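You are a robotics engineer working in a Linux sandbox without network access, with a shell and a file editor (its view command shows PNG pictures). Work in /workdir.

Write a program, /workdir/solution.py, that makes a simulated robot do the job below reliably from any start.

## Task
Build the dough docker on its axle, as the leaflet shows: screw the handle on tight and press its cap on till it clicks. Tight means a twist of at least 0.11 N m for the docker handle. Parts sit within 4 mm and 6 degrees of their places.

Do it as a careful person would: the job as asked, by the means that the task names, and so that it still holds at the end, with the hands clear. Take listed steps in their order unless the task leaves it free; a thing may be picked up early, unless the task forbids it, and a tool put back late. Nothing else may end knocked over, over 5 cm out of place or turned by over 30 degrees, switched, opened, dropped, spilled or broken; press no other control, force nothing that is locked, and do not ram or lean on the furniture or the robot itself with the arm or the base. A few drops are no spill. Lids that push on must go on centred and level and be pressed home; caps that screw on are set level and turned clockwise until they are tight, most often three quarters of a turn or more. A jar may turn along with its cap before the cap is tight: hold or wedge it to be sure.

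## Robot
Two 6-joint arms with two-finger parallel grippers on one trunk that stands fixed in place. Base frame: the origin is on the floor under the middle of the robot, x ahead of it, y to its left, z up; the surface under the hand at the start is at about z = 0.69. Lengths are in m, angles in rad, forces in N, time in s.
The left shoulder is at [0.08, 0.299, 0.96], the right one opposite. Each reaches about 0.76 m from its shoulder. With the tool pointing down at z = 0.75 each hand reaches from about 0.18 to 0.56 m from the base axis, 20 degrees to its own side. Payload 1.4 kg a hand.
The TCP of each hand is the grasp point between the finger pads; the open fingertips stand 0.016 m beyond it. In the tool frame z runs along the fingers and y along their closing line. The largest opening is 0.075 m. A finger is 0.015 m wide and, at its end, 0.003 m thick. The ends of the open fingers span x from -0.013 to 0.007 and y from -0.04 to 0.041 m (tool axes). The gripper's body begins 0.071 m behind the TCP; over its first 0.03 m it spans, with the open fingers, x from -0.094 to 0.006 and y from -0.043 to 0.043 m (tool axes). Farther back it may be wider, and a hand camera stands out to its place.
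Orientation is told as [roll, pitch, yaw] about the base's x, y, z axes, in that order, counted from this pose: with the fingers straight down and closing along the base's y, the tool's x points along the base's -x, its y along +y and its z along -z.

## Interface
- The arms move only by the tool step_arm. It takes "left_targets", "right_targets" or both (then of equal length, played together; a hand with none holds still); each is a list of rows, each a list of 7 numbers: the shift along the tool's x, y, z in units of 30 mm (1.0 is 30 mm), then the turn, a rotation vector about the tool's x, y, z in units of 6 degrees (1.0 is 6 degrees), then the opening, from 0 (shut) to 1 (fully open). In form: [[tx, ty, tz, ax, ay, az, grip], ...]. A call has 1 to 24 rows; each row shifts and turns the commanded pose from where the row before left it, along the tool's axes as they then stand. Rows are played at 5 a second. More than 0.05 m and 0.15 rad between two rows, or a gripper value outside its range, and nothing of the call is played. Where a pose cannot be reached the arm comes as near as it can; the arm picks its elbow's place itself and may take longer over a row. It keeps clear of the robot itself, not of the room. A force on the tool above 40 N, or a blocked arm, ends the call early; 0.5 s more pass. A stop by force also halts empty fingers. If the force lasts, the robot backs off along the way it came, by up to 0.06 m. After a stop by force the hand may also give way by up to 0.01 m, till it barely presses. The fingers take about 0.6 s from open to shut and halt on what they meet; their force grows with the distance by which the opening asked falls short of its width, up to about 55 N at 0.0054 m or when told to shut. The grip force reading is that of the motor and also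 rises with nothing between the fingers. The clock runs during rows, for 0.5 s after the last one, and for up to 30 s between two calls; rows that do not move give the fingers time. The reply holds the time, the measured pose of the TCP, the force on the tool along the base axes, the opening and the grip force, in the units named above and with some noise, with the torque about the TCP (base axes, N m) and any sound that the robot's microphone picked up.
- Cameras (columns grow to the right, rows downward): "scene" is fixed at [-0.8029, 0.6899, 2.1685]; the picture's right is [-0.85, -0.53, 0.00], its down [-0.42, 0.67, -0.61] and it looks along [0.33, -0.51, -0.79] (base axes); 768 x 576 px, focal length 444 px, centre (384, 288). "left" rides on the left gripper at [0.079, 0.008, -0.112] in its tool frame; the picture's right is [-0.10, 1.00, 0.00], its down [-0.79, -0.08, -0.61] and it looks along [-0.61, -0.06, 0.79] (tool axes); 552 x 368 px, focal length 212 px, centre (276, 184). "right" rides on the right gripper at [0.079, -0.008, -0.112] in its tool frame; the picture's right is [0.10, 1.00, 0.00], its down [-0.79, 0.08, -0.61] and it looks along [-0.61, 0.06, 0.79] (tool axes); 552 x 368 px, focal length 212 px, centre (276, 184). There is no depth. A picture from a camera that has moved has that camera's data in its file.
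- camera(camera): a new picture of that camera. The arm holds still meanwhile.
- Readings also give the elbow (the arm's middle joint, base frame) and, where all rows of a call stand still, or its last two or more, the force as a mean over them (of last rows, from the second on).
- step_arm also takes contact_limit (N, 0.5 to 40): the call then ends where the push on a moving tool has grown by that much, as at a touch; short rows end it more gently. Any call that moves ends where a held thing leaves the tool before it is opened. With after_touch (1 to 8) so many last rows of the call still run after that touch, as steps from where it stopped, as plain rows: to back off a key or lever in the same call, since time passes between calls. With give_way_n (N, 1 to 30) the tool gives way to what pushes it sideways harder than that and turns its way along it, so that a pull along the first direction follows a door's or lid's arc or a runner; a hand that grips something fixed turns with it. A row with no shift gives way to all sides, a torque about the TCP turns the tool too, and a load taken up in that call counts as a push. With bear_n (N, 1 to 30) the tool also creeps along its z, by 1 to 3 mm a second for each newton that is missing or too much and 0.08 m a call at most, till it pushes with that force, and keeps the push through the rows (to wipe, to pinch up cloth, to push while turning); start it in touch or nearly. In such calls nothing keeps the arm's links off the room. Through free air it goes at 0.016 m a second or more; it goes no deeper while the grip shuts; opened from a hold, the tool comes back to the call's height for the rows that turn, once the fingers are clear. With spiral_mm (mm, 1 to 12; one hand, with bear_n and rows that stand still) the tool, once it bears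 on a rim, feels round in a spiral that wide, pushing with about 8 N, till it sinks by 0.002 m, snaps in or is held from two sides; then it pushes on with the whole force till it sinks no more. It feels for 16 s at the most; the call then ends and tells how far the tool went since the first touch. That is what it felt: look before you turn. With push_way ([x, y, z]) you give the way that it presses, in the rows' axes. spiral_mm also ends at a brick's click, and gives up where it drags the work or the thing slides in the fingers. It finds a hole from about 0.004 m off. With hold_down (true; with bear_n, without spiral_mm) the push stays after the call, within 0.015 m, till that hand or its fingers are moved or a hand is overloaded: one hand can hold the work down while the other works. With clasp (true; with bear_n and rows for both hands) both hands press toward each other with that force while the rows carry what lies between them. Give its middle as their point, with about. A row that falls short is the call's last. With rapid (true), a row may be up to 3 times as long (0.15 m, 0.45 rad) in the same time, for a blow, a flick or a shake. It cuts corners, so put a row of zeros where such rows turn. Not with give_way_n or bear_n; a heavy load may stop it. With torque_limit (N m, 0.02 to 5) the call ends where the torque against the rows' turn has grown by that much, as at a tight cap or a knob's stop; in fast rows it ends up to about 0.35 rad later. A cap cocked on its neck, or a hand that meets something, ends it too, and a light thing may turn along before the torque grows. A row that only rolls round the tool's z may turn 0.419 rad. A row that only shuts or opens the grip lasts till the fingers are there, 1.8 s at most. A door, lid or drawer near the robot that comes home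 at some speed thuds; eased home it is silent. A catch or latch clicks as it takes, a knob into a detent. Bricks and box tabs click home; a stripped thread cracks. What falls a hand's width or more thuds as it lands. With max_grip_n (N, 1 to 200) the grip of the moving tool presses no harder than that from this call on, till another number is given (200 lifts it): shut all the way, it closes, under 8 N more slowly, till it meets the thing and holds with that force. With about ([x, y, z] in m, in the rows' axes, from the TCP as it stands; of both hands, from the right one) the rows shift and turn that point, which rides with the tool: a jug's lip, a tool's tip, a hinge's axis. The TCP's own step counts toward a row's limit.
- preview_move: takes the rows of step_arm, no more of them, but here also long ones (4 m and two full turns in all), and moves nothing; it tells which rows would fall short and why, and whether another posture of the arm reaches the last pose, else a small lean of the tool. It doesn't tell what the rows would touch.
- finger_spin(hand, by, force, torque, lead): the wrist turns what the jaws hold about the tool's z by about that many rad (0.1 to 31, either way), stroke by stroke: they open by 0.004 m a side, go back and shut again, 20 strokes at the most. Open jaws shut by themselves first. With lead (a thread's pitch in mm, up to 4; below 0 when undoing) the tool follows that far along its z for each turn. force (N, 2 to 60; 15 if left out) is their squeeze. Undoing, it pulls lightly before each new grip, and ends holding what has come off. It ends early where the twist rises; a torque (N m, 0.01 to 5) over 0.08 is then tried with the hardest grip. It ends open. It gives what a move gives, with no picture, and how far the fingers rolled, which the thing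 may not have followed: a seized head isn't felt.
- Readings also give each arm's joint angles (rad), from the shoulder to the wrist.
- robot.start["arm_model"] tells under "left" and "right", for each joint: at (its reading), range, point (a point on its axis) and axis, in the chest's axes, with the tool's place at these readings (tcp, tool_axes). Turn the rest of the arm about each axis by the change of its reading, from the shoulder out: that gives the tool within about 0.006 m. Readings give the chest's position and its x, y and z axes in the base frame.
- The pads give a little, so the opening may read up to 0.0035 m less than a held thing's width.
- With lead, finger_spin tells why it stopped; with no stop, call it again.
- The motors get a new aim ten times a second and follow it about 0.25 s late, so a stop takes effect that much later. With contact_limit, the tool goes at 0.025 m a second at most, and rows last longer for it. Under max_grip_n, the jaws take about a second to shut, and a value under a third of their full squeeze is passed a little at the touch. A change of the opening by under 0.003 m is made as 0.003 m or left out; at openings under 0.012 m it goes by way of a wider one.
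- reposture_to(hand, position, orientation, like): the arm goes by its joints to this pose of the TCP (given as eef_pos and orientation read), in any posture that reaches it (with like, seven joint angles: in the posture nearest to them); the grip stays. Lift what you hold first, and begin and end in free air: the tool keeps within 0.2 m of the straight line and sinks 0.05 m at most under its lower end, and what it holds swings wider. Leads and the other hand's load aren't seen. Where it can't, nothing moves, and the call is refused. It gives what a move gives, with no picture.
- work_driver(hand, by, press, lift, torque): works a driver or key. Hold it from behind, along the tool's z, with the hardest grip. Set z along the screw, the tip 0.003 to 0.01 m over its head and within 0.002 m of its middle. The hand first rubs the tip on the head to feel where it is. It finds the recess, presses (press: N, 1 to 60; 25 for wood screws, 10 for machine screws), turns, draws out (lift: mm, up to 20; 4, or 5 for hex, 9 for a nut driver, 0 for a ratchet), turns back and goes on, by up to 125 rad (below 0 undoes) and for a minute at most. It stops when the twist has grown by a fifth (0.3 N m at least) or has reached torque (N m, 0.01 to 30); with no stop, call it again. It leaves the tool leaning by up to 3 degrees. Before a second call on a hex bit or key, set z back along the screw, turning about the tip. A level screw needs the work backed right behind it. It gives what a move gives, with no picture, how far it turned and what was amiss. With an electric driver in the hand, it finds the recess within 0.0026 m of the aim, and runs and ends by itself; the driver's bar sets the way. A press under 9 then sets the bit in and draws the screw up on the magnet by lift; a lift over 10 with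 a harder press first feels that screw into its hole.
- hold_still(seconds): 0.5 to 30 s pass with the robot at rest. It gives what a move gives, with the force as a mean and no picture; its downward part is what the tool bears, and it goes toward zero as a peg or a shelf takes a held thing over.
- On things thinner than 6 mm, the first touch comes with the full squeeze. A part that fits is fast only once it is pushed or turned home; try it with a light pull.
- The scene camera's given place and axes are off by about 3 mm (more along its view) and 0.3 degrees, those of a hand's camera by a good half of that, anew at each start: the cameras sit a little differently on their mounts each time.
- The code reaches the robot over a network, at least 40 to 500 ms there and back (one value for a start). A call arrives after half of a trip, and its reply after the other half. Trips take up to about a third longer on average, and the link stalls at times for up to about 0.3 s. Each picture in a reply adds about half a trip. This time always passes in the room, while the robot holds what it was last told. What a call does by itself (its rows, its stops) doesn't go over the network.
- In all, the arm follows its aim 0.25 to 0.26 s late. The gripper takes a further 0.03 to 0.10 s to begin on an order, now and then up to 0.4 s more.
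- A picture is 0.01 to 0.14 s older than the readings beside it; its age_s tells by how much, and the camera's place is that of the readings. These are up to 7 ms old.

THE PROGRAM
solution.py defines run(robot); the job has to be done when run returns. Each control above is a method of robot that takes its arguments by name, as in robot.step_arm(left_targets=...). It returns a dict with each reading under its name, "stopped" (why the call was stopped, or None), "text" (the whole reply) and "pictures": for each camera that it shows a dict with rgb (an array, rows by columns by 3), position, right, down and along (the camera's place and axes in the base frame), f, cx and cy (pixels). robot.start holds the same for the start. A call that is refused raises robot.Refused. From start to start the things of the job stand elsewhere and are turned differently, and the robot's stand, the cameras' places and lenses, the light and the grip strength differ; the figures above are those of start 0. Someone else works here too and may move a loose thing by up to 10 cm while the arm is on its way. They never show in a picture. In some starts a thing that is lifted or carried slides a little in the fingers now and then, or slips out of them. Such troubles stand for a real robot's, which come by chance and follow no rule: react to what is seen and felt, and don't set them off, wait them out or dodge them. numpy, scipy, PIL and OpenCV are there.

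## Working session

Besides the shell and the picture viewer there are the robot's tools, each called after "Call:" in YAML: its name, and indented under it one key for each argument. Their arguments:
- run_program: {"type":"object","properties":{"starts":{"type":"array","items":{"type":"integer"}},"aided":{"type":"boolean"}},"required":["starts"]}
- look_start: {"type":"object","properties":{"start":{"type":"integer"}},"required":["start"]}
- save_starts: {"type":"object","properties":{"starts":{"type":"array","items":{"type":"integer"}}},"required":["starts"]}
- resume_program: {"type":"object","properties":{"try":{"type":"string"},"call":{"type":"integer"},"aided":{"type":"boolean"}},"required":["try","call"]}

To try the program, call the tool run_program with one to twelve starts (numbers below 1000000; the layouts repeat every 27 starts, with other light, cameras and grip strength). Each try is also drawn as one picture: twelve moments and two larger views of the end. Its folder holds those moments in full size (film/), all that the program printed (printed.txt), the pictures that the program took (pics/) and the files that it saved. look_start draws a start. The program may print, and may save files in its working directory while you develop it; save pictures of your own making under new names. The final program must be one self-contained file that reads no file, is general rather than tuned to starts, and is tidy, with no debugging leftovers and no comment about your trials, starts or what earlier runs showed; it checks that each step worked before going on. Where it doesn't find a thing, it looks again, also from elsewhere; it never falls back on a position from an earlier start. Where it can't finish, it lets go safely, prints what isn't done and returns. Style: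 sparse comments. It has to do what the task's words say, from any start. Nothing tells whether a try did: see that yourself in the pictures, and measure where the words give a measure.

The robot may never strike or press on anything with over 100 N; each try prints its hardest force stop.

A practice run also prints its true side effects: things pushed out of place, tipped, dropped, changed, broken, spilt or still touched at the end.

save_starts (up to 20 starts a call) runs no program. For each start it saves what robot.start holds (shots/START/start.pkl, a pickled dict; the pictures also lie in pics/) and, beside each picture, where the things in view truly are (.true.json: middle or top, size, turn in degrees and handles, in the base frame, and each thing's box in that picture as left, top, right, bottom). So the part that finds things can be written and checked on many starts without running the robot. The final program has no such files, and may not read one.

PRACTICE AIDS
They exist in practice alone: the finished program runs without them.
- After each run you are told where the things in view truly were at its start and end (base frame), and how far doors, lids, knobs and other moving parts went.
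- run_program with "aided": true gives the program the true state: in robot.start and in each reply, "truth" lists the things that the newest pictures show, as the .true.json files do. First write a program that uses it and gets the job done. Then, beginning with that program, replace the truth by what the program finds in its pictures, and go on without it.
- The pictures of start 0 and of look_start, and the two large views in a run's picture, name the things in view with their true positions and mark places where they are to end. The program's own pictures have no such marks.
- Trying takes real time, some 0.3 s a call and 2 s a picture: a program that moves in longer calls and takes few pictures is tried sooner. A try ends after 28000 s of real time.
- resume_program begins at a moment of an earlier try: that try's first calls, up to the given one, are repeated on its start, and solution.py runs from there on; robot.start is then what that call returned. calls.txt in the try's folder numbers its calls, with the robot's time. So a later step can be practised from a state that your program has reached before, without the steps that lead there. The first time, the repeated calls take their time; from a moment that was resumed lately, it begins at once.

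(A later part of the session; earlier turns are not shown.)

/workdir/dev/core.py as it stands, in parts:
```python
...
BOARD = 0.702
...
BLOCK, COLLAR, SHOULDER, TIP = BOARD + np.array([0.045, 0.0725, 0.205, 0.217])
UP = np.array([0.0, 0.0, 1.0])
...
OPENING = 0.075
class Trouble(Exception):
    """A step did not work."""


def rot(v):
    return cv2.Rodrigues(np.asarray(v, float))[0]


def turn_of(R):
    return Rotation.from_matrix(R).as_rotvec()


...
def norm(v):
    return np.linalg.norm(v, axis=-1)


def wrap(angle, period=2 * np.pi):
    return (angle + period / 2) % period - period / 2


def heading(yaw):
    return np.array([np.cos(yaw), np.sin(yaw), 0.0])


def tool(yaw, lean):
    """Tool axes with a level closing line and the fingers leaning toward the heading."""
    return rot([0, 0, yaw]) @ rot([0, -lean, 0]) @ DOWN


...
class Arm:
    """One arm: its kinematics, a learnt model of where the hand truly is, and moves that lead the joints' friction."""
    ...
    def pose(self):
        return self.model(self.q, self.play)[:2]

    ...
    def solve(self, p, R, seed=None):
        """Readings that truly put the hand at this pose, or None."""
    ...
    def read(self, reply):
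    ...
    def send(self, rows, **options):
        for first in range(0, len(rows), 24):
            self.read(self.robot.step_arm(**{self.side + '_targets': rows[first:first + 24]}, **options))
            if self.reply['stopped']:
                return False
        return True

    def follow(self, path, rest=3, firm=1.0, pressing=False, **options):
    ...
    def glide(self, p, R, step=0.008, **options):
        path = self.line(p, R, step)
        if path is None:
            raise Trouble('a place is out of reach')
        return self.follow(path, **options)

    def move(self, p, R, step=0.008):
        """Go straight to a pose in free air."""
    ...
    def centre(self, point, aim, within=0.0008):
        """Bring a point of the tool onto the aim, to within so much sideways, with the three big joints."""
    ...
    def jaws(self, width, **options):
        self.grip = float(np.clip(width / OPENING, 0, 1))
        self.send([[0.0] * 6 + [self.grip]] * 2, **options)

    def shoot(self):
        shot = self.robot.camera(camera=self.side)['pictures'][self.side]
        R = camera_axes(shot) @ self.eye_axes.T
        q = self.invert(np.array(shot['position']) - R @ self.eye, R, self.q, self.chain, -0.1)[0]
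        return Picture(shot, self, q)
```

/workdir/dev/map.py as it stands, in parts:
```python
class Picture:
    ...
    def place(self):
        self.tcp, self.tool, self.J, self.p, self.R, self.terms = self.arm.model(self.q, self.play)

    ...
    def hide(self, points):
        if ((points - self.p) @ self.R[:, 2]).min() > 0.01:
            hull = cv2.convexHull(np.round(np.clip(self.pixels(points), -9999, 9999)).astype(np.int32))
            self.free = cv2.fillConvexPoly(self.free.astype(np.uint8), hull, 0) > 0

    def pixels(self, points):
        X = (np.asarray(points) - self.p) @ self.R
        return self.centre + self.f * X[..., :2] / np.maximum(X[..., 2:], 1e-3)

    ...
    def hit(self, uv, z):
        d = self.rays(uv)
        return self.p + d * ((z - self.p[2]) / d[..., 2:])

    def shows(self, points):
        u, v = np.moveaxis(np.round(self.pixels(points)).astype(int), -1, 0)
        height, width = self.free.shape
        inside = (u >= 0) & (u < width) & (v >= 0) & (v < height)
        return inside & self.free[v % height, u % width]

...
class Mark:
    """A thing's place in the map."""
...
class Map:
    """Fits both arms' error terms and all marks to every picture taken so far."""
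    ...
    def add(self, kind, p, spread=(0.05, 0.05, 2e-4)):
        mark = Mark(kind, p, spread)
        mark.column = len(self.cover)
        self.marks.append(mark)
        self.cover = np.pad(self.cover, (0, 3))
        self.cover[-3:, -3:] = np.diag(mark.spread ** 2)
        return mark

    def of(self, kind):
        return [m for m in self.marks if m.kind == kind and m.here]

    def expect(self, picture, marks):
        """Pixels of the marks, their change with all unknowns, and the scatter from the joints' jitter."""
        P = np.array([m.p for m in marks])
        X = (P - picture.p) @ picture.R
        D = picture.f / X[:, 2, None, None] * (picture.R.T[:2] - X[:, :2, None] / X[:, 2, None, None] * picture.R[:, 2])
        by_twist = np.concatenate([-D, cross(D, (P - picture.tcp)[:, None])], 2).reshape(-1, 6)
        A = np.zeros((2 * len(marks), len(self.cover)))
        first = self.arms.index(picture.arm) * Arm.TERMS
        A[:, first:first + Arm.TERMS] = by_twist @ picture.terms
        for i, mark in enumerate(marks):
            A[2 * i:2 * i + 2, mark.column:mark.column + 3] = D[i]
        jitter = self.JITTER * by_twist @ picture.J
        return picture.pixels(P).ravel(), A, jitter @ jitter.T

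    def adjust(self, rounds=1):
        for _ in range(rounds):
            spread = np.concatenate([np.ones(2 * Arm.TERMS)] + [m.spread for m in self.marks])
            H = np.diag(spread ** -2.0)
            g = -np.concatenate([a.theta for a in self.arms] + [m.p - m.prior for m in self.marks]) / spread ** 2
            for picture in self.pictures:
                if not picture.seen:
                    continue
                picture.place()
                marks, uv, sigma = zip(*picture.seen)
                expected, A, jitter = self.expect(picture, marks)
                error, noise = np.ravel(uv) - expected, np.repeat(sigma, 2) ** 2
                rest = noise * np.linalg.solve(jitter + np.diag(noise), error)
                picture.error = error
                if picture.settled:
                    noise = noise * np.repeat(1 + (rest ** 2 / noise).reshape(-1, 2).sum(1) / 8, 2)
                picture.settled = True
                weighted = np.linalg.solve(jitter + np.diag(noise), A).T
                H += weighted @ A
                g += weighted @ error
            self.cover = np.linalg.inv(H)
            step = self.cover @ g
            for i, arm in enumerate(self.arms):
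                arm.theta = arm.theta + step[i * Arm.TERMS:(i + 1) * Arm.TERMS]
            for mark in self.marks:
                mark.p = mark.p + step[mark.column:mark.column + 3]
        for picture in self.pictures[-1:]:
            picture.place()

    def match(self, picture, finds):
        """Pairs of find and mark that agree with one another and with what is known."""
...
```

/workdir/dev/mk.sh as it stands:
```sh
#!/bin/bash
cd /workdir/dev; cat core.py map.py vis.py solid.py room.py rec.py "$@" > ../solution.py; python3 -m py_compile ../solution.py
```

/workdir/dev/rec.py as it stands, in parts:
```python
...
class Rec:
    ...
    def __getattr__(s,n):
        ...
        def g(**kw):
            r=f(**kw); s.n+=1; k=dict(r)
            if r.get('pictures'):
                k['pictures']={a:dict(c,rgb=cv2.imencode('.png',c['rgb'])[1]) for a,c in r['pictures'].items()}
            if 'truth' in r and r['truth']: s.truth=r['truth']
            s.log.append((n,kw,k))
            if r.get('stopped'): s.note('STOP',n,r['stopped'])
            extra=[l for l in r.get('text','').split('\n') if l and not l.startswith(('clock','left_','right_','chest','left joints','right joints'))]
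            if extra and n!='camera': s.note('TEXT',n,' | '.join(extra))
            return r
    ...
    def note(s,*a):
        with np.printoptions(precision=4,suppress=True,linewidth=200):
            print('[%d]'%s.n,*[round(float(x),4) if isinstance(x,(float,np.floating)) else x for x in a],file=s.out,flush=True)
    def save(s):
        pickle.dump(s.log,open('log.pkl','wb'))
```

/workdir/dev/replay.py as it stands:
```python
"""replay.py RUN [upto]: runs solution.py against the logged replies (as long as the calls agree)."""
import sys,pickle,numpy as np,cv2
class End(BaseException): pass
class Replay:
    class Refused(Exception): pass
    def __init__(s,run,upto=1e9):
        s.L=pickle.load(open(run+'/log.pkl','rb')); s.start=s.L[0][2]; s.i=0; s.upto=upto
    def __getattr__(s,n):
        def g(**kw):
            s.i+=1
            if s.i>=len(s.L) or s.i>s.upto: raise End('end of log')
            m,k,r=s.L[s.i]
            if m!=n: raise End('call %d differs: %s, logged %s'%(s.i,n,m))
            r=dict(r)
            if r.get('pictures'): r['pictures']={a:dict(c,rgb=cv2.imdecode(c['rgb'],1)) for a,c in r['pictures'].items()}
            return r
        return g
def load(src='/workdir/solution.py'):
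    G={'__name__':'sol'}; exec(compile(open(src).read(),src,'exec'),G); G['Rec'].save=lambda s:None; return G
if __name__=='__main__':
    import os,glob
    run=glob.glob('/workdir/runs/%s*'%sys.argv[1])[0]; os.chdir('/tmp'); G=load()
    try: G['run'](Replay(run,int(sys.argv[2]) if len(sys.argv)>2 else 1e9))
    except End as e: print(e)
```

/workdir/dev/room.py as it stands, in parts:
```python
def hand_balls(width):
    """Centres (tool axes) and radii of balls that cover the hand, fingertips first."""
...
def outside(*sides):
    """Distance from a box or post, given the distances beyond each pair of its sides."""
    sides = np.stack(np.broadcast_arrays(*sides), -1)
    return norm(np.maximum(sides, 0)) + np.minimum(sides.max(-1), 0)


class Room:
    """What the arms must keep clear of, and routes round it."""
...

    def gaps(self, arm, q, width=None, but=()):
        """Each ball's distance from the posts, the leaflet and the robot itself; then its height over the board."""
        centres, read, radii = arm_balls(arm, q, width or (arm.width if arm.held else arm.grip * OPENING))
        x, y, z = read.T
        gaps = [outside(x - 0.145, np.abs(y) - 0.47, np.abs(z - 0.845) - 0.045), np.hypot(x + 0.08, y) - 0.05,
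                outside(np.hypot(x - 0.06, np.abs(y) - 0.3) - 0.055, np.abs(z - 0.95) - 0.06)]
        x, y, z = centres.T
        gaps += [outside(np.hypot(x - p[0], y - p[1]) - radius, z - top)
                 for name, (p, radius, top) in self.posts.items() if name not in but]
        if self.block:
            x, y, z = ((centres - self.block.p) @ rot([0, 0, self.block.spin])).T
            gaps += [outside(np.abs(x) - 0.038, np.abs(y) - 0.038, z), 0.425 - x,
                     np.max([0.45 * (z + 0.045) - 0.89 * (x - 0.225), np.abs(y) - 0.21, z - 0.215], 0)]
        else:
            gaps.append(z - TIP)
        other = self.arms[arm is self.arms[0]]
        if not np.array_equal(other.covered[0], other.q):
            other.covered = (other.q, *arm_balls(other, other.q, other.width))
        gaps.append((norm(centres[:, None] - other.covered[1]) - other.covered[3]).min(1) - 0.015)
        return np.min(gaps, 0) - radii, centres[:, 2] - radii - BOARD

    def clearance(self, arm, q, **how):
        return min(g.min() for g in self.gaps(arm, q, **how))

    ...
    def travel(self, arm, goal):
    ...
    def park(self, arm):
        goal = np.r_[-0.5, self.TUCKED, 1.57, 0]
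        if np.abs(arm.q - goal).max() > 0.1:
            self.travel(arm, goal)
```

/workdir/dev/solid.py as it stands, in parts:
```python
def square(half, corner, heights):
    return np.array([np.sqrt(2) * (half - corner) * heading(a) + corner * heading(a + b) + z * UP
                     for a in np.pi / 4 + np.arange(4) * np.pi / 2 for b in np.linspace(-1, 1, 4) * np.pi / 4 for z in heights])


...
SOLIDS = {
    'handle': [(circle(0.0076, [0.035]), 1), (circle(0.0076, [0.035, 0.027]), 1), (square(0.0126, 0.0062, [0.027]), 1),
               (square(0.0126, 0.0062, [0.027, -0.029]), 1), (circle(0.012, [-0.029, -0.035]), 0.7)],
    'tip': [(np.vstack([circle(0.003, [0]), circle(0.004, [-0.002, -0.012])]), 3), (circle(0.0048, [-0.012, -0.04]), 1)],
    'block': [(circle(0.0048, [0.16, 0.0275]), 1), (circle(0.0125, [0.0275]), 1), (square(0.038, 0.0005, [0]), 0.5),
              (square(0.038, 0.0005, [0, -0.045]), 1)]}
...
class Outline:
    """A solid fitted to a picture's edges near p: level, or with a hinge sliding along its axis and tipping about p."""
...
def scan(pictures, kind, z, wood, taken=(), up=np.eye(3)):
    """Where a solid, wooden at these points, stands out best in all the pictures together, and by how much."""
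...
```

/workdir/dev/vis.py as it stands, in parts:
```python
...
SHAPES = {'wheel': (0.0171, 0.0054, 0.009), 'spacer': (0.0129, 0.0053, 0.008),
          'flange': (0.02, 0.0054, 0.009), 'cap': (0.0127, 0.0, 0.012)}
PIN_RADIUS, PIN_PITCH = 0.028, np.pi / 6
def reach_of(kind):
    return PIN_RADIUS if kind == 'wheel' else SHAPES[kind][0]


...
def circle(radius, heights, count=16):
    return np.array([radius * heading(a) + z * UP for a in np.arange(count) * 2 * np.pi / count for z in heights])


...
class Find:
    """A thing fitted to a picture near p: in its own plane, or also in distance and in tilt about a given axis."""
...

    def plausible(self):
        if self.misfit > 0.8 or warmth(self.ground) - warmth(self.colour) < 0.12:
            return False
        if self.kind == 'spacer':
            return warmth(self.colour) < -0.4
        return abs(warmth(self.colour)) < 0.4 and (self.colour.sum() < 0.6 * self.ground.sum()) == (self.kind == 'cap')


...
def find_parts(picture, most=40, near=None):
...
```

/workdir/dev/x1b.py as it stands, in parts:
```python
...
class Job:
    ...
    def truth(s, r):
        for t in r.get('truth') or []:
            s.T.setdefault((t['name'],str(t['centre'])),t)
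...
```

```bash
cd /workdir; cat > dev/job.py <<'E'


STACK = ['flange'] + ['wheel', 'spacer'] * 6 + ['wheel', 'flange']
# Opening that the fingers read round each thing, and where it lies between them.
WIDTHS = {'wheel': 0.0328, 'flange': 0.0385, 'spacer': 0.0248, 'cap': 0.0245, 'handle': 0.0253}
PINCH, CLASP = np.array([0.0005, 0, 0.0135]), np.array([-0.004, 0, 0.0])
PERIODS = {'wheel': PIN_PITCH, 'handle': np.pi / 2}


def half(kind):
    return 0.035 if kind == 'handle' else SHAPES[kind][2] / 2


def radius_of(kind):
    return 0.018 if kind == 'handle' else reach_of(kind)


def opening(kind):
    return 2 * radius_of(kind) + 0.012


def grip_point(kind):
    return CLASP if kind == 'handle' else PINCH


def snap(kind, yaw, spin):
    """The nearest yaw at which the fingers meet a wheel between its pins, or the handle on its flats."""
    if kind not in PERIODS:
        return yaw
    return yaw + wrap(spin + (kind == 'wheel') * PIN_PITCH / 2 - yaw, PERIODS[kind])


class Held:
    """A thing in the fingers: its middle and axes in the tool's frame, with its x along the hand's heading."""

    def __init__(self, kind, p, axes):
        self.kind, self.p, self.axes, self.first = kind, p, axes, None

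    def balls(self):
        ends = (-0.02, 0.02) if self.kind == 'handle' else (0.0,)
        return np.array([[*(self.p + z * self.axes[:, 2]), radius_of(self.kind)] for z in ends])

    def hull(self):
        return self.p + circle(radius_of(self.kind) + 0.003, (-half(self.kind) - 0.002, half(self.kind) + 0.002)) @ self.axes.T

    def lean(self):
        return np.arctan2(-self.axes[0, 2], -self.axes[2, 2])

    def carry(self, p, yaw):
        """The tool pose that holds the thing level at p, as far as the hand can lean."""
        R = rot([0, 0, yaw]) @ self.axes.T @ rot([0, self.lean() - np.clip(self.lean(), -0.1, 0.72), 0])
        return p - R @ self.p, R


class Eyes:
    """Finds the things and keeps the map of them up to date."""

    SURVEY = [(0.35, 0.27, 1.0, 0, 0.15), (0.1, 0.36, 0.99, 0.4, 0.4), (-0.3, 0.25, 0.98, -0.3, 0.05), (-0.45, 0.36, 0.99, 0.4, 0.4),
              (-0.85, 0.3, 1.0, -0.2, 0.2), (-0.8, 0.4, 1.0, 0.5, 0.45), (-0.4, 0.33, 0.99, -0.6, 0.35)]

    def __init__(self, arms, room):
        self.arms, self.room, self.map = arms, room, Map(arms)
        self.tip, self.top = None, COLLAR

    def axis(self, z):
        return np.r_[self.tip.p[:2], z]

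    def solid(self, picture, mark, spin=None):
        if picture.shows(mark.p) and norm(mark.p - picture.p) < 0.5:
            find = Outline(picture, mark.kind, mark.p, reach=0.008, spin=spin)
            self.note('   solid', mark.kind, find.misfit, find.uv - picture.pixels(mark.p))  #D
            if find.misfit < (0.5 if mark.kind == 'handle' else 0.42):
                return [find]
        return []

    def look(self, arm, target=None, most=6):
        """Take a picture, fit the map to it and return what it shows of each mark."""
        picture = arm.shoot()
        finds, block = [], self.room.block
        if arm.held:
            self.inspect(arm, picture)
            picture.hide(picture.tcp + arm.held.hull() @ picture.tool.T)
        if self.tip:
            finds += self.solid(picture, self.tip, 0.0) if self.tip.here else []
            if self.top > COLLAR:
                picture.hide(self.axis(0) + circle(PIN_RADIUS + 0.003, (COLLAR - 0.002, self.top + 0.002)))
            finds += self.solid(picture, block, block.spin)
            picture.hide(self.axis(0) + circle(0.008, (BLOCK, TIP + 0.002)))
            picture.hide(block.p + square(0.039, 0.001, (0.001, -0.043)) @ rot([0, 0, block.spin]).T)
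        for mark in self.map.of('handle'):
            finds += self.solid(picture, mark, None if mark is target else mark.spin)
        parts = find_parts(picture, most, target.p if target else None)
        if target and target.kind in SHAPES:
            find = Find(picture, target.kind, target.p, reach=0.009)
            self.note('   target', find.misfit, find.misfit < 5 and (find.plausible(0.88), find.uv - picture.pixels(target.p)))  #D
            if find.plausible(0.88):
                parts = [find] + [f for f in parts if norm(f.p - find.p) > 0.015]
        finds += [f for f in parts if self.tip or f.misfit < 0.64]
        pairs = self.map.match(picture, finds)
        for i, find in enumerate(finds):
            if i not in pairs and find.kind in SHAPES and find.misfit < 0.64:
                pairs[i] = self.map.add(find.kind, find.p)
                self.note('   new', find.kind, find.p, find.misfit)  #D
        for i, mark in pairs.items():
            self.map.record(picture, mark, finds[i])
        self.map.keep(picture)
        self.note('look', arm.side, len(finds), len(pairs), picture.error.std() if pairs else '')  #D
        return {mark: finds[i] for i, mark in pairs.items()}

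    def inspect(self, arm, picture):
        """Measure how the thing lies in the fingers now."""
        held, p, R = arm.held, picture.tcp, picture.tool
        if held.kind == 'handle':
            start, axes = held.first or (held.p, held.axes)
            find = Outline(picture, 'handle', p + R @ start, R @ axes, reach=0.02, spin=0.0, hinge=R[:, 1])
        else:
            find = Find(picture, held.kind, p + R @ held.p, R @ held.axes, spin=PIN_PITCH / 2)
            full = Find(picture, held.kind, p + R @ held.p, R @ held.axes, reach=0.01, depth=True, hinge=R[:, 1])  #D
            self.note('   full', full.misfit, ((full.p - p) @ R - held.p) @ held.axes * 1e3, turn_of(held.axes.T @ R.T @ full.up)[1], full.spin)  #D
        self.note('   held', find.misfit, ((find.p - p) @ R - held.p) @ held.axes * 1e3, turn_of(held.axes.T @ R.T @ find.up)[1], find.spin, 'w', arm.width, self.truth(find.p))  #D
        held.p, held.axes = (find.p - p) @ R, R.T @ find.up
        if held.kind == 'wheel':
            held.axes = held.axes @ rot([0, 0, wrap(find.spin - PIN_PITCH / 2, PIN_PITCH)])
        held.first = held.first or (held.p, held.axes)

    def survey(self):
        for arm in self.arms:
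            self.room.travel(arm, np.r_[arm.q[0], Room.TUCKED, 1.57, 0])
            self.room.park(arm)
        for arm, side in zip(self.arms, (1, -1)):
            for bearing, out, z, turn, lean in self.SURVEY:
                q = arm.solve(np.r_[(arm.base + out * heading(side * bearing))[:2], z], tool(side * (bearing + turn), lean))
                if q is not None:
                    self.room.travel(arm, q)
                    self.look(arm, most=40)
            self.room.park(arm)
        self.map.adjust(2)
        pictures = self.map.pictures
        block = self.locate(pictures, 'block', *scan(pictures, 'rod', BLOCK, circle(0.03, [0], 6)))
        self.tip = block and self.locate(pictures, 'tip', np.r_[block.p[:2], TIP], 1.0)
        if not self.tip:
            raise Trouble('the axle was not found')
        self.room.block = block
        self.room.posts['axle'] = (self.tip.p, 0.012, TIP)
        self.find_handle(pictures)

    def locate(self, pictures, kind, p, score):
        """A new mark for a solid, if the pictures agree on it."""
        finds = [(picture, Outline(picture, kind, p, reach=0.008, spin=0.0 if kind == 'tip' else None))
                 for picture in pictures if score > 0.05 and picture.shows(p) and norm(p - picture.p) < 0.55]
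        self.note('locate', kind, p, score, [(round(float(f.misfit), 2), *map(float, (f.p - p)[:2].round(3))) for _, f in finds])  #D
        finds = [(picture, f) for picture, f in finds if f.misfit < (0.5 if kind == 'handle' else 0.42)]
        if len(finds) < 2:
            return None
        mark = self.map.add(kind, p)
        for picture, find in finds:
            self.map.record(picture, mark, find)
        mark.spin = np.angle(sum(np.exp(4j * f.spin) for _, f in finds)) / 4
        self.map.adjust(3)
        return mark

    def find_handle(self, pictures):
        taken = [(m.p, 0.06 if m.kind == 'block' else 0.022) for m in self.map.marks if m.here]
        mark = self.locate(pictures, 'handle', *scan(pictures, 'handle', BOARD + 0.035, np.outer([-0.025, 0, 0.02], UP), taken))
        if mark:
            self.room.posts['handle'] = (mark.p, 0.018, BOARD + 0.07)

    def view(self, arm, p, turn=0.0):
        """Look at a place from near by, if this arm can."""
        bearing = np.arctan2(*(p - arm.base)[1::-1])
        for distance, lean, aside in itertools.product((0.25, 0.35), (0.15, 0.3, 0.45, 0.6), (turn, turn + 0.5, turn - 0.5)):
            R = tool(bearing + aside, lean)
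            q = arm.solve(p - distance * tool(bearing + aside, lean + 0.3)[:, 2] - R @ arm.eye, R)
            if q is not None and self.room.clearance(arm, q) > 0.025:
                self.room.park(self.arms[arm is self.arms[0]])
                self.room.travel(arm, q)
                return self.look(arm, most=40)
        return None

    def search(self, kind, near):
        """Look for a thing that is not in the map, beginning near this place."""
        block = self.room.block
        places = [np.r_[block.p[:2], BOARD] + rot([0, 0, block.spin]) @ [x, y, 0] for x in (-0.1, 0.13) for y in (-0.36, -0.14, 0.14, 0.36)]
        for p in [np.r_[near[:2], BOARD]] + sorted(places, key=lambda p: norm(p - near)):
            count = len(self.map.pictures)
            for turn in (0.4, -0.4):
                for arm in sorted(self.arms, key=lambda a: norm(p - a.base)):
                    if self.view(arm, p, turn) is not None:
                        break
            if kind == 'handle':
                self.find_handle(self.map.pictures[count:])
            if self.map.of(kind):
                return
        raise Trouble(f'no {kind} was found')

    def forget(self, mark):
        mark.here = False
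        self.room.posts.pop(mark.kind, None)


class Job:
    """The steps of the leaflet. The left hand builds; either hand brings things within its reach."""

    def __init__(self, robot):
        self.robot = robot
        self.left, self.right = self.arms = [Arm(robot, 'left'), Arm(robot, 'right')]
        self.room = Room(self.arms)
        self.eyes = Eyes(self.arms, self.room)
        self.map, self.staged, self.lost = self.eyes.map, None, None
        self.note = self.eyes.note = robot.note  #D
        self.eyes.truth = self.truth = robot.truth_near  #D

    def leeway(self, arm, kind, p, R, lift, but=None):
        """How much room the open hand has from a pose over the board straight up, and the posture at the top."""
        low = arm.solve(p, R)
        high = low if low is None else arm.solve(p + lift * UP, R, low)
        if high is None:
            return -1.0, None
        gaps = [self.room.gaps(arm, q, opening(kind), ['handle'] * (kind == 'handle')) for q in (low, high)]
        gap = np.minimum(gaps[0][0], gaps[1][0])
        balls = hand_balls(opening(kind))
        centres = p + balls[:, :3] @ R.T
        for mark in self.map.marks:
            if mark.here and mark is not but and mark.kind in SHAPES:
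                beside = norm(centres[:, :2] - mark.p[:2]) - reach_of(mark.kind)
                gap[:len(balls)] = np.minimum(gap[:len(balls)], outside(beside, centres[:, 2] - BOARD - 0.012) - balls[:, 3] + 0.004)
        gap[:6] += 0.008
        sight = np.linspace(p + R @ grip_point(kind), p + R @ arm.eye, 8)[1:]
        return min(gap.min(), gaps[0][1][6:].min() + 0.008, self.room.fixed(sight, ['handle']).min() + 0.006), high

    def stance(self, arm, mark, lean):
        """The yaw with the most room for taking a thing at this lean."""
        bearing, best = np.arctan2(*(mark.p - arm.base)[1::-1]), (-1.0, None)
        for yaw in dict.fromkeys(round(snap(mark.kind, bearing + 0.16 * k, mark.spin), 4) for k in sorted(range(-12, 13), key=abs)):
            R = tool(yaw, lean)
            gap = self.leeway(arm, mark.kind, mark.p - R @ grip_point(mark.kind), R, 0.055, mark)[0]
            best = max(best, (gap, yaw), key=lambda b: b[0])
            if gap > 0.02:
                break
        return best

    def plan(self, mark):
        """The arm, yaw and lean with which to take a thing, or None."""
        left, right, lean = self.left, self.right, self.lean_for(mark.kind)
        options = [(left, lean), (left, lean + 0.1), (right, 0.4), (left, 0.3), (left, 0.6), (right, 0.55), (right, 0.25),
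                   (left, 0.7), (left, 0.15), (right, 0.7), (left, 0.0), (right, 0.1)]
        best = (0.008, None)
        for arm, lean in options:
            gap, yaw = self.stance(arm, mark, lean)
            best = max(best, (gap, (arm, yaw, lean)), key=lambda b: b[0])
            if gap > 0.016:
                break
        self.note('plan', mark.kind, mark.p, best[0], best[1] and (best[1][0].side, *map(float, best[1][1:])))  #D
        return best[1]

    def over_axle(self, held):
        """A yaw at which the left hand can do its work on the axle with this grip, or None."""
        arm, eyes = self.left, self.eyes
        if not 0 < held.lean() < 0.7:
            return None
        bearing = np.arctan2(*(eyes.tip.p - arm.base)[1::-1])
        if held.kind == 'handle':
            yaws, turns, heights = bearing + np.pi / 4 + np.array([0, -0.15, 0.15, -0.3]), (0.15, -0.8, -1.75), (TIP + 0.06, TIP + 0.02)
        else:
            yaws = [snap('wheel', bearing - 0.25, self.room.block.spin) + k * PIN_PITCH for k in (0, 1, -1)]
            turns, heights = (0,), (TIP + 0.1, TIP + 0.05) if held.kind == 'cap' else (TIP + 0.035, TIP - 0.065)
        for yaw in yaws:
            postures = (arm.solve(*held.carry(eyes.axis(z), yaw + turn)) for z in heights for turn in turns)
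            if all(q is not None and self.room.gaps(arm, q, 0.06, ['axle', 'stack'])[0].min() > 0.012 for q in postures):
                return yaw
        return None

    def lean_for(self, kind):
        for lean in (0.4, 0.47, 0.54, 0.61):
            if self.over_axle(Held(kind, grip_point(kind), tool(0, lean - 0.04).T)) is not None:
                return lean
        return 0.65

    def sight(self, arm, mark):
        """Where the thing lies as seen from the hand."""
        find = self.eyes.look(arm, mark).get(mark)
        if not find:
            self.eyes.forget(mark)
            self.lost = mark.p
            raise Trouble(f'the {mark.kind} is not where it was')
        return self.map.pictures[-1].hit(find.uv, mark.p[2])

    def pick(self, arm, mark, yaw, lean):
        kind, point, R = mark.kind, grip_point(mark.kind), tool(yaw, lean)
        self.room.park(self.arms[arm is self.left])
        arm.grip = opening(kind) / OPENING
        self.room.travel(arm, arm.solve(mark.p - R @ point + 0.055 * UP, R))
        for height in (0.016, 0.0):
            p = self.sight(arm, mark)
            yaw = snap(kind, yaw, mark.spin)
            R = tool(yaw, lean)
            arm.glide(p - R @ point + height * UP, R, step=0.004 + height / 4)
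        self.note('down', (arm.pose()[0] + arm.pose()[1] @ point - p) * 1e3, arm.force)  #D
        arm.centre(point, p, 0.0012)
        p = self.sight(arm, mark)
        arm.centre(point, p, 0.0012)
        self.note('centred', (arm.pose()[0] + arm.pose()[1] @ point - p) * 1e3, arm.force, self.truth(p))  #D
        at, R = arm.pose()
        arm.jaws(0, max_grip_n=35)
        self.note('shut', arm.width, (arm.pose()[0] - at) * 1e3)  #D
        if abs(arm.width - WIDTHS[kind]) > 0.002:
            mark.failures += 1
            raise Trouble(f'the {kind} was not gripped well')
        self.eyes.forget(mark)
        arm.held = Held(kind, (p - at) @ R * [1, 0, 1], R.T @ rot([0, 0, yaw]))
        arm.move(arm.pose()[0] + 0.055 * UP, R)
        self.eyes.look(arm)

    def free_spots(self, near):
        """Places on the board that are clear of all things, the handiest first."""
        block = self.room.block
        grid = np.mgrid[-0.14:0.141:0.02, -0.38:0.381:0.02, 0:1].reshape(3, -1).T @ rot([0, 0, block.spin]).T
        spots = grid + np.r_[block.p[:2], BOARD]
        for mark in self.map.marks:
            if mark.here:
                spots = spots[norm((spots - mark.p)[:, :2]) > {'block': 0.13, 'wheel': 0.085}.get(mark.kind, 0.07)]
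        cost = norm(spots - near) + 2 * np.abs(norm((spots - self.left.base)[:, :2]) - 0.4)
        return spots[np.argsort(cost)]

    def put(self, arm):
        """Set the held thing down where the left hand can take it well."""
        held = arm.held
        lean = self.lean_for(held.kind)
        for spot in self.free_spots(arm.pose()[0])[:150]:
            p = spot + half(held.kind) * UP
            yaw = np.arctan2(*(p - arm.base)[1::-1])
            gap, q = self.leeway(arm, held.kind, *held.carry(p, yaw), 0.045)
            mark = Mark(held.kind, p, 0)
            mark.spin = yaw + (held.kind == 'wheel') * PIN_PITCH / 2
            if gap > 0.02 and self.stance(self.left, mark, lean)[0] > 0.02:
                break
        else:
            raise Trouble('no free place to set a thing down')
        self.note('put', p, yaw)  #D
        self.room.travel(arm, q)
        self.eyes.look(arm)
        arm.glide(*held.carry(p, yaw), step=0.005, pressing=True)
        self.note('set', (arm.pose()[0] + arm.pose()[1] @ held.p - p) * 1e3, arm.force)  #D
        at, R = arm.pose()
        self.staged = self.map.add(held.kind, np.r_[(at + R @ held.p)[:2], p[2]], (0.004, 0.004, 2e-4))
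        self.staged.spin = mark.spin
        arm.release(opening(held.kind))
        arm.move(at + 0.06 * UP, R)
        if held.kind == 'handle':
            self.room.posts['handle'] = (self.staged.p, 0.018, BOARD + 0.07)
        self.sight(arm, self.staged)

    def fetch(self, kind):
        """Get a thing of this kind into the left hand; returns the yaw for the work on the axle."""
        for _ in range(3):
            if not self.map.of(kind):
                self.eyes.search(kind, self.eyes.tip.p if self.lost is None else self.lost)
            mark = min(self.map.of(kind), key=lambda m: (m.failures, m is not self.staged, norm(m.p - self.eyes.tip.p)))
            plan = self.plan(mark)
            if not plan:
                mark.failures += 1
                raise Trouble(f'a {kind} cannot be reached')
            arm = plan[0]
            self.pick(arm, mark, *plan[1:])
            yaw = self.over_axle(arm.held) if arm is self.left else None
            if yaw is not None:
                return yaw
            self.put(arm)
        raise Trouble(f'the {kind} could not be brought to the axle')

    def hover(self, yaw, z, aside=0.0):
        """Hold the thing centred on the axle with its underside just over this height."""
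        arm, eyes, held = self.left, self.eyes, self.left.held
        low = z + half(held.kind) + 0.005
        q = arm.solve(*held.carry(eyes.axis(low + 0.025), yaw))
        if q is None:
            raise Trouble('the axle is out of reach')
        if norm(arm.pose()[0] + arm.pose()[1] @ held.p - eyes.axis(low)) > 0.04:
            self.room.travel(arm, q)
        else:
            arm.move(*held.carry(eyes.axis(low + 0.025), yaw))
        eyes.look(arm)
        aim = eyes.axis(low) + aside * heading(yaw)
        arm.move(*held.carry(aim, yaw), step=0.005)
        eyes.look(arm)
        miss = arm.centre(held.p, aim)
        self.note('hover', miss * 1e3, aim, eyes.tip.p)  #D
        return aim

    def lower(self, aim, yaw):
        """Take the held thing straight down; returns by how much it stays above the aim."""
        arm = self.left
        p, R = arm.pose()
        arm.glide(aim - R @ arm.held.p, R, step=0.004, pressing=True)
        p, R = arm.pose()
        self.note('lower', aim[2], (p + R @ arm.held.p - aim) * 1e3, arm.force)  #D
        return (p + R @ arm.held.p - aim)[2]

    def thread(self, kind):
        arm, eyes = self.left, self.eyes
        yaw = self.fetch(kind)
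        for aside in (0, 0.003, -0.003, 0.005, -0.005):
            aim = self.hover(yaw, TIP, aside)
            if self.lower(aim - 0.015 * UP, yaw) < 0.005:
                break
        else:
            raise Trouble(f'the {kind} does not go on the axle')
        self.lower(np.r_[aim[:2], max(eyes.top + half(kind) + 0.004, TIP - 0.062)], yaw)
        arm.release(opening(kind))
        p, R = arm.pose()
        arm.move(p - 0.05 * heading(yaw) + 0.01 * UP, R)
        picture = arm.shoot()  #D
        self.note('after', kind, self.truth(eyes.axis(eyes.top + half(kind))))  #D
        eyes.top += 2 * half(kind)
        self.room.posts['stack'] = (eyes.tip.p, PIN_RADIUS, eyes.top)

    def recover(self):
        for arm in self.arms:
            if arm.held:
                self.put(arm)
            else:
                p, R = arm.pose()
                if p[2] < BOARD + 0.06:
                    arm.release(max(arm.width + 0.012, 0.04))
                    arm.move(p + 0.06 * UP, R)

    def attempt(self, step, *what):
        for remaining in range(5, -1, -1):
            try:
                return step(*what)
            except Trouble as trouble:
                self.note('TROUBLE', trouble)  #D
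                if not remaining:
                    raise
                self.recover()

    def build(self):
        self.eyes.survey()
        for m in self.map.marks: self.note(m.kind, m.hits, m.p, m.spin, self.truth(m.p))  #D
        for kind in STACK:
            self.attempt(self.thread, kind)


def run(robot):
    robot = Rec(robot)  #D
    job = Job(robot)
    try:
        job.build()
    except Trouble as trouble:
        print(f'Not done: {trouble}.')
    except Exception:  #D
        import traceback; robot.note(traceback.format_exc())  #D
    robot.save(); print(' ' * 2500)  #D
E
python3 - <<'E'
m=open('/workdir/dev/map.py').read()
m=m.replace('''    def expect(self''','''    def record(self, picture, mark, find):
        picture.seen.append((mark, find.uv, 0.6 if mark.kind in SOLIDS else 0.1 + 0.55 * find.misfit))
        mark.hits += 1
        if mark.kind in ('wheel', 'handle'):
            mark.spin = find.spin

    def keep(self, picture):
        self.pictures.append(picture)
        for old in self.pictures[-21:-20]:
            old.forget()
        self.adjust(3 if len(self.pictures) < 15 else 1)

    def expect(self''')
m=m.replace("        for picture in self.pictures[-1:]:\n            picture.place()","        for picture in self.pictures[-20:]:\n            picture.place()")
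m=m.replace("mark.p = mark.p + step[mark.column:mark.column + 3]","mark.p += step[mark.column:mark.column + 3]")
open('/workdir/dev/map.py','w').write(m)
v=open('/workdir/dev/vis.py').read()
v=v.replace("def plausible(self):\n        if self.misfit > 0.8 or","def plausible(self, limit=0.78):\n        if self.misfit > limit or")
open('/workdir/dev/vis.py','w').write(v)
c=open('/workdir/dev/core.py').read()
c=c.replace('''    def shoot(self):''','''    def release(self, width):
        self.held = None
        self.jaws(width)
        self.lead = np.clip(self.lead, -self.band, self.band)

    def shoot(self):''')
c=c.replace('''            if self.reply['stopped']:
                return False
        return True
''','''            if self.held and self.width < 0.6 * WIDTHS[self.held.kind]:
                kind, self.held = self.held.kind, None
                raise Dropped(f'the {kind} slipped out of the fingers')
            if self.reply['stopped']:
                return False
        return True
''').replace('''    """A step did not work."""
''','''    """A step did not work."""


class Dropped(Trouble):
    """The held thing is gone."""
''')
open('/workdir/dev/core.py','w').write(c)
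r=open('/workdir/dev/room.py').read()
a=r.index("        x, y, z = centres.T\n"); b=r.index("        other = self.arms[")
body=r[a:b]
r=r[:a]+"        gaps.append(self.fixed(centres, but))\n"+r[b:]
body=body.replace("centres","points").replace("gaps += [outside(np.hypot(x - p[0]","gaps = [outside(np.hypot(x - p[0]").replace("                 for name","                for name")
r=r.replace("    def gaps(self",'    def fixed(self, points, but=()):\n        """Distance of each point from the posts, the block, the leaflet and the wall."""\n'+body+"        return np.min(gaps, 0)\n\n    def gaps(self")
r=r.replace("Each ball's distance from the posts, the leaflet and the robot itself; then","Each ball's distance from the things round it and the robot itself; then")
open('/workdir/dev/room.py','w').write(r)
s=open('/workdir/dev/rec.py').read()
s=s.replace("    def save(s):","""    def truth_near(s,p):
        T=s.__dict__.get('truth') or s.start.get('truth')
        if not T: return ''
        t=min(T,key=lambda t:norm(p-t['centre']))
        return 'TRUE %s d=%s yaw %s tilt %s'%(t['name'].split()[-1],((p-t['centre'])*1e3).round(1),t['yaw'],t['tilt'])
    def save(s):""")
s=s.replace("if extra and n!='camera'","extra=[l for l in extra if any(w in l for w in ('heard','short','stop','left the','meet'))]\n            if extra and n!='camera'")
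open('/workdir/dev/rec.py','w').write(s)
E
dev/mk.sh job.py; cd /tmp; python3 /workdir/dev/replay.py 013 35; cut -c1-260 /tmp/notes.txt | grep -v "   new"
```

```text
end of log
[6] look left 7 7 0.0
[8] look left 4 4 0.0469
[10] look left 7 7 0.0202
[12] look left 8 8 0.1353
[14] look left 7 7 0.0556
[16] look left 6 6 0.0591
[19] look left 5 5 0.0675
[22] look right 3 3 0.0403
[24] look right 1 1 0.0213
[26] look right 7 7 0.1183
[28] look right 6 6 0.0638
[30] look right 9 9 0.0744
[32] look right 9 9 0.0599
[35] look right 8 8 0.0827
```

Call:
run_program:
  starts: [1]
  aided: true

```text
start 1: the program ran to its end; ended at 169 s after 72 calls; force stops 0; side effects: none; picture: runs/014_start1/film.png
truly, at the start (base frame, m): end flange middle [0.354, 0.075, 0.706], turned -90.0 degrees; pin wheel middle [0.586, 0.107, 0.706], turned 91.0 degrees; spacer ring middle [0.569, -0.07, 0.706], turned -56.0 degrees; pin wheel middle [0.604, 0.249, 0.706], turned -56.0 degrees; spacer ring middle [0.559, -0.14, 0.706], turned -22.0 degrees; pin wheel middle [0.633, 0.392, 0.706], turned 146.0 degrees; spacer ring middle [0.574, -0.21, 0.706], turned 12.0 degrees; pin wheel middle [0.386, 0.266, 0.706], turned -9.0 degrees; spacer ring middle [0.435, -0.097, 0.706], turned -18.0 degrees; pin wheel middle [0.484, 0.265, 0.706], turned 63.0 degrees; spacer ring middle [0.479, -0.15, 0.706], turned 80.0 degrees; pin wheel middle [0.421, 0.38, 0.706], turned -168.0 degrees; spacer ring middle [0.494, -0.22, 0.706], turned 114.0 degrees; pin wheel middle [0.433, 0.144, 0.706], turned 132.0 degrees; end flange middle [0.354, -0.005, 0.706], turned 148.0 degrees; docker handle middle [0.534, -0.285, 0.737], turned -90.0 degrees
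truly, at the end (base frame, m): end flange middle [0.459, 0.039, 0.779], turned -96.0 degrees; pin wheel middle [0.586, 0.107, 0.706], turned 91.0 degrees; spacer ring middle [0.569, -0.07, 0.706], turned -56.0 degrees; pin wheel middle [0.604, 0.249, 0.706], turned -56.0 degrees; spacer ring middle [0.559, -0.14, 0.706], turned -22.0 degrees; pin wheel middle [0.633, 0.392, 0.706], turned 146.0 degrees; spacer ring middle [0.574, -0.21, 0.706], turned 12.0 degrees; pin wheel middle [0.386, 0.266, 0.706], turned -9.0 degrees; spacer ring middle [0.435, -0.097, 0.706], turned -18.0 degrees; pin wheel middle [0.484, 0.265, 0.706], turned 63.0 degrees; spacer ring middle [0.479, -0.15, 0.706], turned 80.0 degrees; pin wheel middle [0.421, 0.38, 0.706], turned -168.0 degrees; spacer ring middle [0.494, -0.22, 0.706], turned 114.0 degrees; pin wheel middle [0.433, 0.144, 0.706], turned 132.0 degrees; end flange middle [0.354, -0.005, 0.706], turned 148.0 degrees; docker handle middle [0.534, -0.285, 0.737], turned -90.0 degrees
```

```bash
cd /workdir; cut -c1-220 runs/014*/notes.txt | grep -v "   new" | sed -n '15,200p'
```

```text
[37] locate block [0.459 0.054 0.747] 0.165 [(0.41, -0.001, -0.003), (0.32, -0.003, -0.003), (0.31, -0.002, -0.003), (0.29, -0.001, -0.004), (0.28, -0.002, -0.004), (0.24, -0.002, -0.003), (0.48, -0.001, -0.007), (0.27, 
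[37] locate tip [0.4597 0.0501 0.919 ] 1.0 [(0.35, 0.002, -0.001), (0.37, -0.001, -0.0), (0.33, 0.002, -0.003), (0.45, 0.0, 0.001), (0.39, 0.001, 0.0), (0.37, -0.0, 0.001)]
[37] locate handle [ 0.543 -0.273  0.737] 0.1368 [(0.42, -0.006, -0.001), (0.41, 0.001, -0.0), (0.43, -0.005, -0.001), (0.42, 0.002, -0.001), (0.42, 0.001, -0.0), (0.49, 0.0, 0.0)]
[37] wheel 3 [0.3792 0.2746 0.7065] 0.3836 TRUE wheel d=[-6.8  8.6  0.5] yaw -9.0 tilt 0
[37] wheel 3 [0.411  0.3902 0.7065] 0.2066 TRUE wheel d=[-10.   10.2   0.5] yaw -168.0 tilt 0
[37] wheel 5 [0.4773 0.2763 0.7065] 0.0771 TRUE wheel d=[-6.7 11.3  0.5] yaw 63.0 tilt 0
[37] wheel 8 [0.4296 0.1536 0.7066] 0.2275 TRUE wheel d=[-3.4  9.6  0.6] yaw 132.0 tilt 0
[37] flange 6 [0.3521 0.0822 0.7065] 0.0 TRUE flange d=[-1.9  7.2  0.5] yaw -90.0 tilt 0
[37] wheel 4 [0.5976 0.2635 0.7065] 0.0913 TRUE wheel d=[-6.4 14.5  0.5] yaw -56.0 tilt 0
[37] wheel 6 [0.5835 0.1208 0.7065] 0.0627 TRUE wheel d=[-2.5 13.8  0.5] yaw 91.0 tilt 0
[37] wheel 2 [0.6228 0.4074 0.7065] 0.4617 TRUE wheel d=[-10.2  15.4   0.5] yaw 146.0 tilt 0
[37] cap 9 [ 0.4119 -0.0412  0.708 ] 0.0 TRUE ring d=[-23.1  55.8   2. ] yaw -18.0 tilt 0
[37] spacer 10 [ 0.4383 -0.0874  0.706 ] 0.0 TRUE ring d=[3.3 9.6 0. ] yaw -18.0 tilt 0
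[37] spacer 8 [ 0.4837 -0.1392  0.706 ] 0.0 TRUE ring d=[ 4.7 10.8  0. ] yaw 80.0 tilt 0
[37] spacer 8 [ 0.5716 -0.0568  0.706 ] 0.0 TRUE ring d=[ 2.6 13.2 -0. ] yaw -56.0 tilt 0
[37] spacer 9 [ 0.5635 -0.1272  0.706 ] 0.0 TRUE ring d=[ 4.5 12.8 -0. ] yaw -22.0 tilt 0
[37] flange 4 [0.3543 0.002  0.7065] 0.0 TRUE flange d=[0.3 7.  0.5] yaw 148.0 tilt 0
[37] spacer 7 [ 0.5006 -0.2088  0.706 ] 0.0 TRUE ring d=[ 6.6 11.2  0. ] yaw 114.0 tilt 0
[37] spacer 6 [ 0.5803 -0.1967  0.706 ] 0.0 TRUE ring d=[ 6.3 13.3  0. ] yaw 12.0 tilt 0
[37] block 9 [0.4587 0.0506 0.7469] 0.0266 TRUE wheel d=[ 25.7 -93.4  40.9] yaw 132.0 tilt 0
[37] tip 5 [0.4587 0.0507 0.919 ] 0.0 TRUE wheel d=[ 25.7 -93.3 213. ] yaw 132.0 tilt 0
[37] handle 6 [ 0.5432 -0.273   0.737 ] 0.0483 TRUE handle d=[ 9.2 12.   0. ] yaw -90.0 tilt 0
[37] plan flange [0.3521 0.0822 0.7065] 0.0397 ('left', -0.6407, 0.4)
[40]    target 0.6537 (np.True_, array([-0.6029,  7.4513]))
[40] look left 3 3 4.289
[42]    target 0.5328 (np.True_, array([1.037 , 0.4914]))
[42] look left 2 2 0.5327
[43] down [-6.9907  0.5006  1.4619] [-1.8  0.7  8.4]
[50]    target 0.6297 (np.True_, array([ 1.5359, -2.2625]))
[50] look left 2 2 1.9465
[56] centred [ 2.8803 -1.1613  1.1858] [-1.  -1.5 14.2] TRUE flange d=[-2.5  8.2  0.4] yaw -90.0 tilt 0
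[57] shut 0.0386 [ 0.9051  1.2893 -0.2547]
[61]    full 0.5422 [ 4.195   0.3454 -2.857 ] -0.0266 0.0
[61]    held 0.5579 [-0.2956  0.7823 -0.    ] 0.0 0.2618 w 0.0386 TRUE flange d=[-2.1  8.6  1.2] yaw -88.0 tilt 2
[61] look left 4 4 0.7239
[64]    full 0.7468 [ 6.2642 -0.8526 -4.0449] -0.033 0.0
[64]    held 0.7744 [ 0.023 -0.132  0.   ] 0.0 0.2618 w 0.0386 TRUE flange d=[-0.4 10.3 -0.1] yaw -96.0 tilt 1
[64]    solid tip 0.2515 [-0.7  1.1]
[64]    solid block 0.4146 [-1.   0.4]
[64] look left 8 8 0.5922
[66]    full 0.7812 [ 6.3244 -0.7611 -4.3192] -0.0264 0.0
[66]    held 0.808 [-0.237   0.0529  0.    ] 0.0 0.2618 w 0.0386 TRUE flange d=[ 0.2 11.7  0.3] yaw -96.0 tilt 1
[66]    solid block 0.4118 [-0.   1.5]
[66] look left 6 6 0.4343
[67] hover 0.6345 [0.46   0.0498 0.9285] [0.4601 0.0499 0.919 ]
[68] lower 0.9135 [ 0.3098 -0.2155  2.0279] [ 2.  -1.4  0.5]
[69] lower 0.857 [-0.76    0.7999  0.045 ] [-0.5  0.6  0.4]
[72] after flange TRUE flange d=[ 1.1 10.9 -0. ] yaw -96.0 tilt 0
[72] plan wheel [0.4303 0.1531 0.7066] 0.024 ('left', -0.5461, 0.4)
[72] Traceback (most recent call last):
  File "solution.py", line 1414, in run
    job.build()
    ~~~~~~~~~^^
  File "solution.py", line 1407, in build
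    self.attempt(self.thread, kind)
    ~~~~~~~~~~~~^^^^^^^^^^^^^^^^^^^
  File "solution.py", line 1396, in attempt
    return step(*what)
  File "solution.py", line 1367, in thread
    yaw = self.fetch(kind)
  File "solution.py", line 1330, in fetch
    self.pick(arm, mark, *plan[1:])
    ~~~~~~~~~^^^^^^^^^^^^^^^^^^^^^^
  File "solution.py", line 1258, in pick
    self.room.travel(arm, arm.solve(mark.p - R @ point + 0.055 * UP, R))
    ~~~~~~~~~~~~~~~~^^^^^^^^^^^^^^^^^^^^^^^^^^^^^^^^^^^^^^^^^^^^^^^^^^^^
  File "solution.py", line 921, in travel
    corners = self.route(arm, arm.q, goal, 0.025) or self.route(arm, arm.q, goal, 0.012)
              ~~~~~~~~~~^^^^^^^^^^^^^^^^^^^^^^^^^
  File "solution.py", line 911, in route
    for via in sorted(filter(clear, self.vias(arm, start, goal)), key=lambda q: length(start, q, goal)):
                                    ~~~~~~~~~^^^^^^^^^^^^^^^^^^
  File "solution.py", line 887, in vias
    at[2] = dice.uniform(at[2], max(p[2], to[2], TIP) + 0.07)
            ~~~~~~~~~~~~^^^^^^^^^^^^^^^^^^^^^^^^^^^^^^^^^^^^^
  File "numpy/random/_generator.pyx", line 1098, in numpy.random._generator.Generator.uniform
  File "numpy/random/_common.pyx", line 635, in numpy.random._common.cont
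  File "numpy/random/_common.pyx", line 433, in numpy.random._common.check_constraint
ValueError: high - low < 0
```

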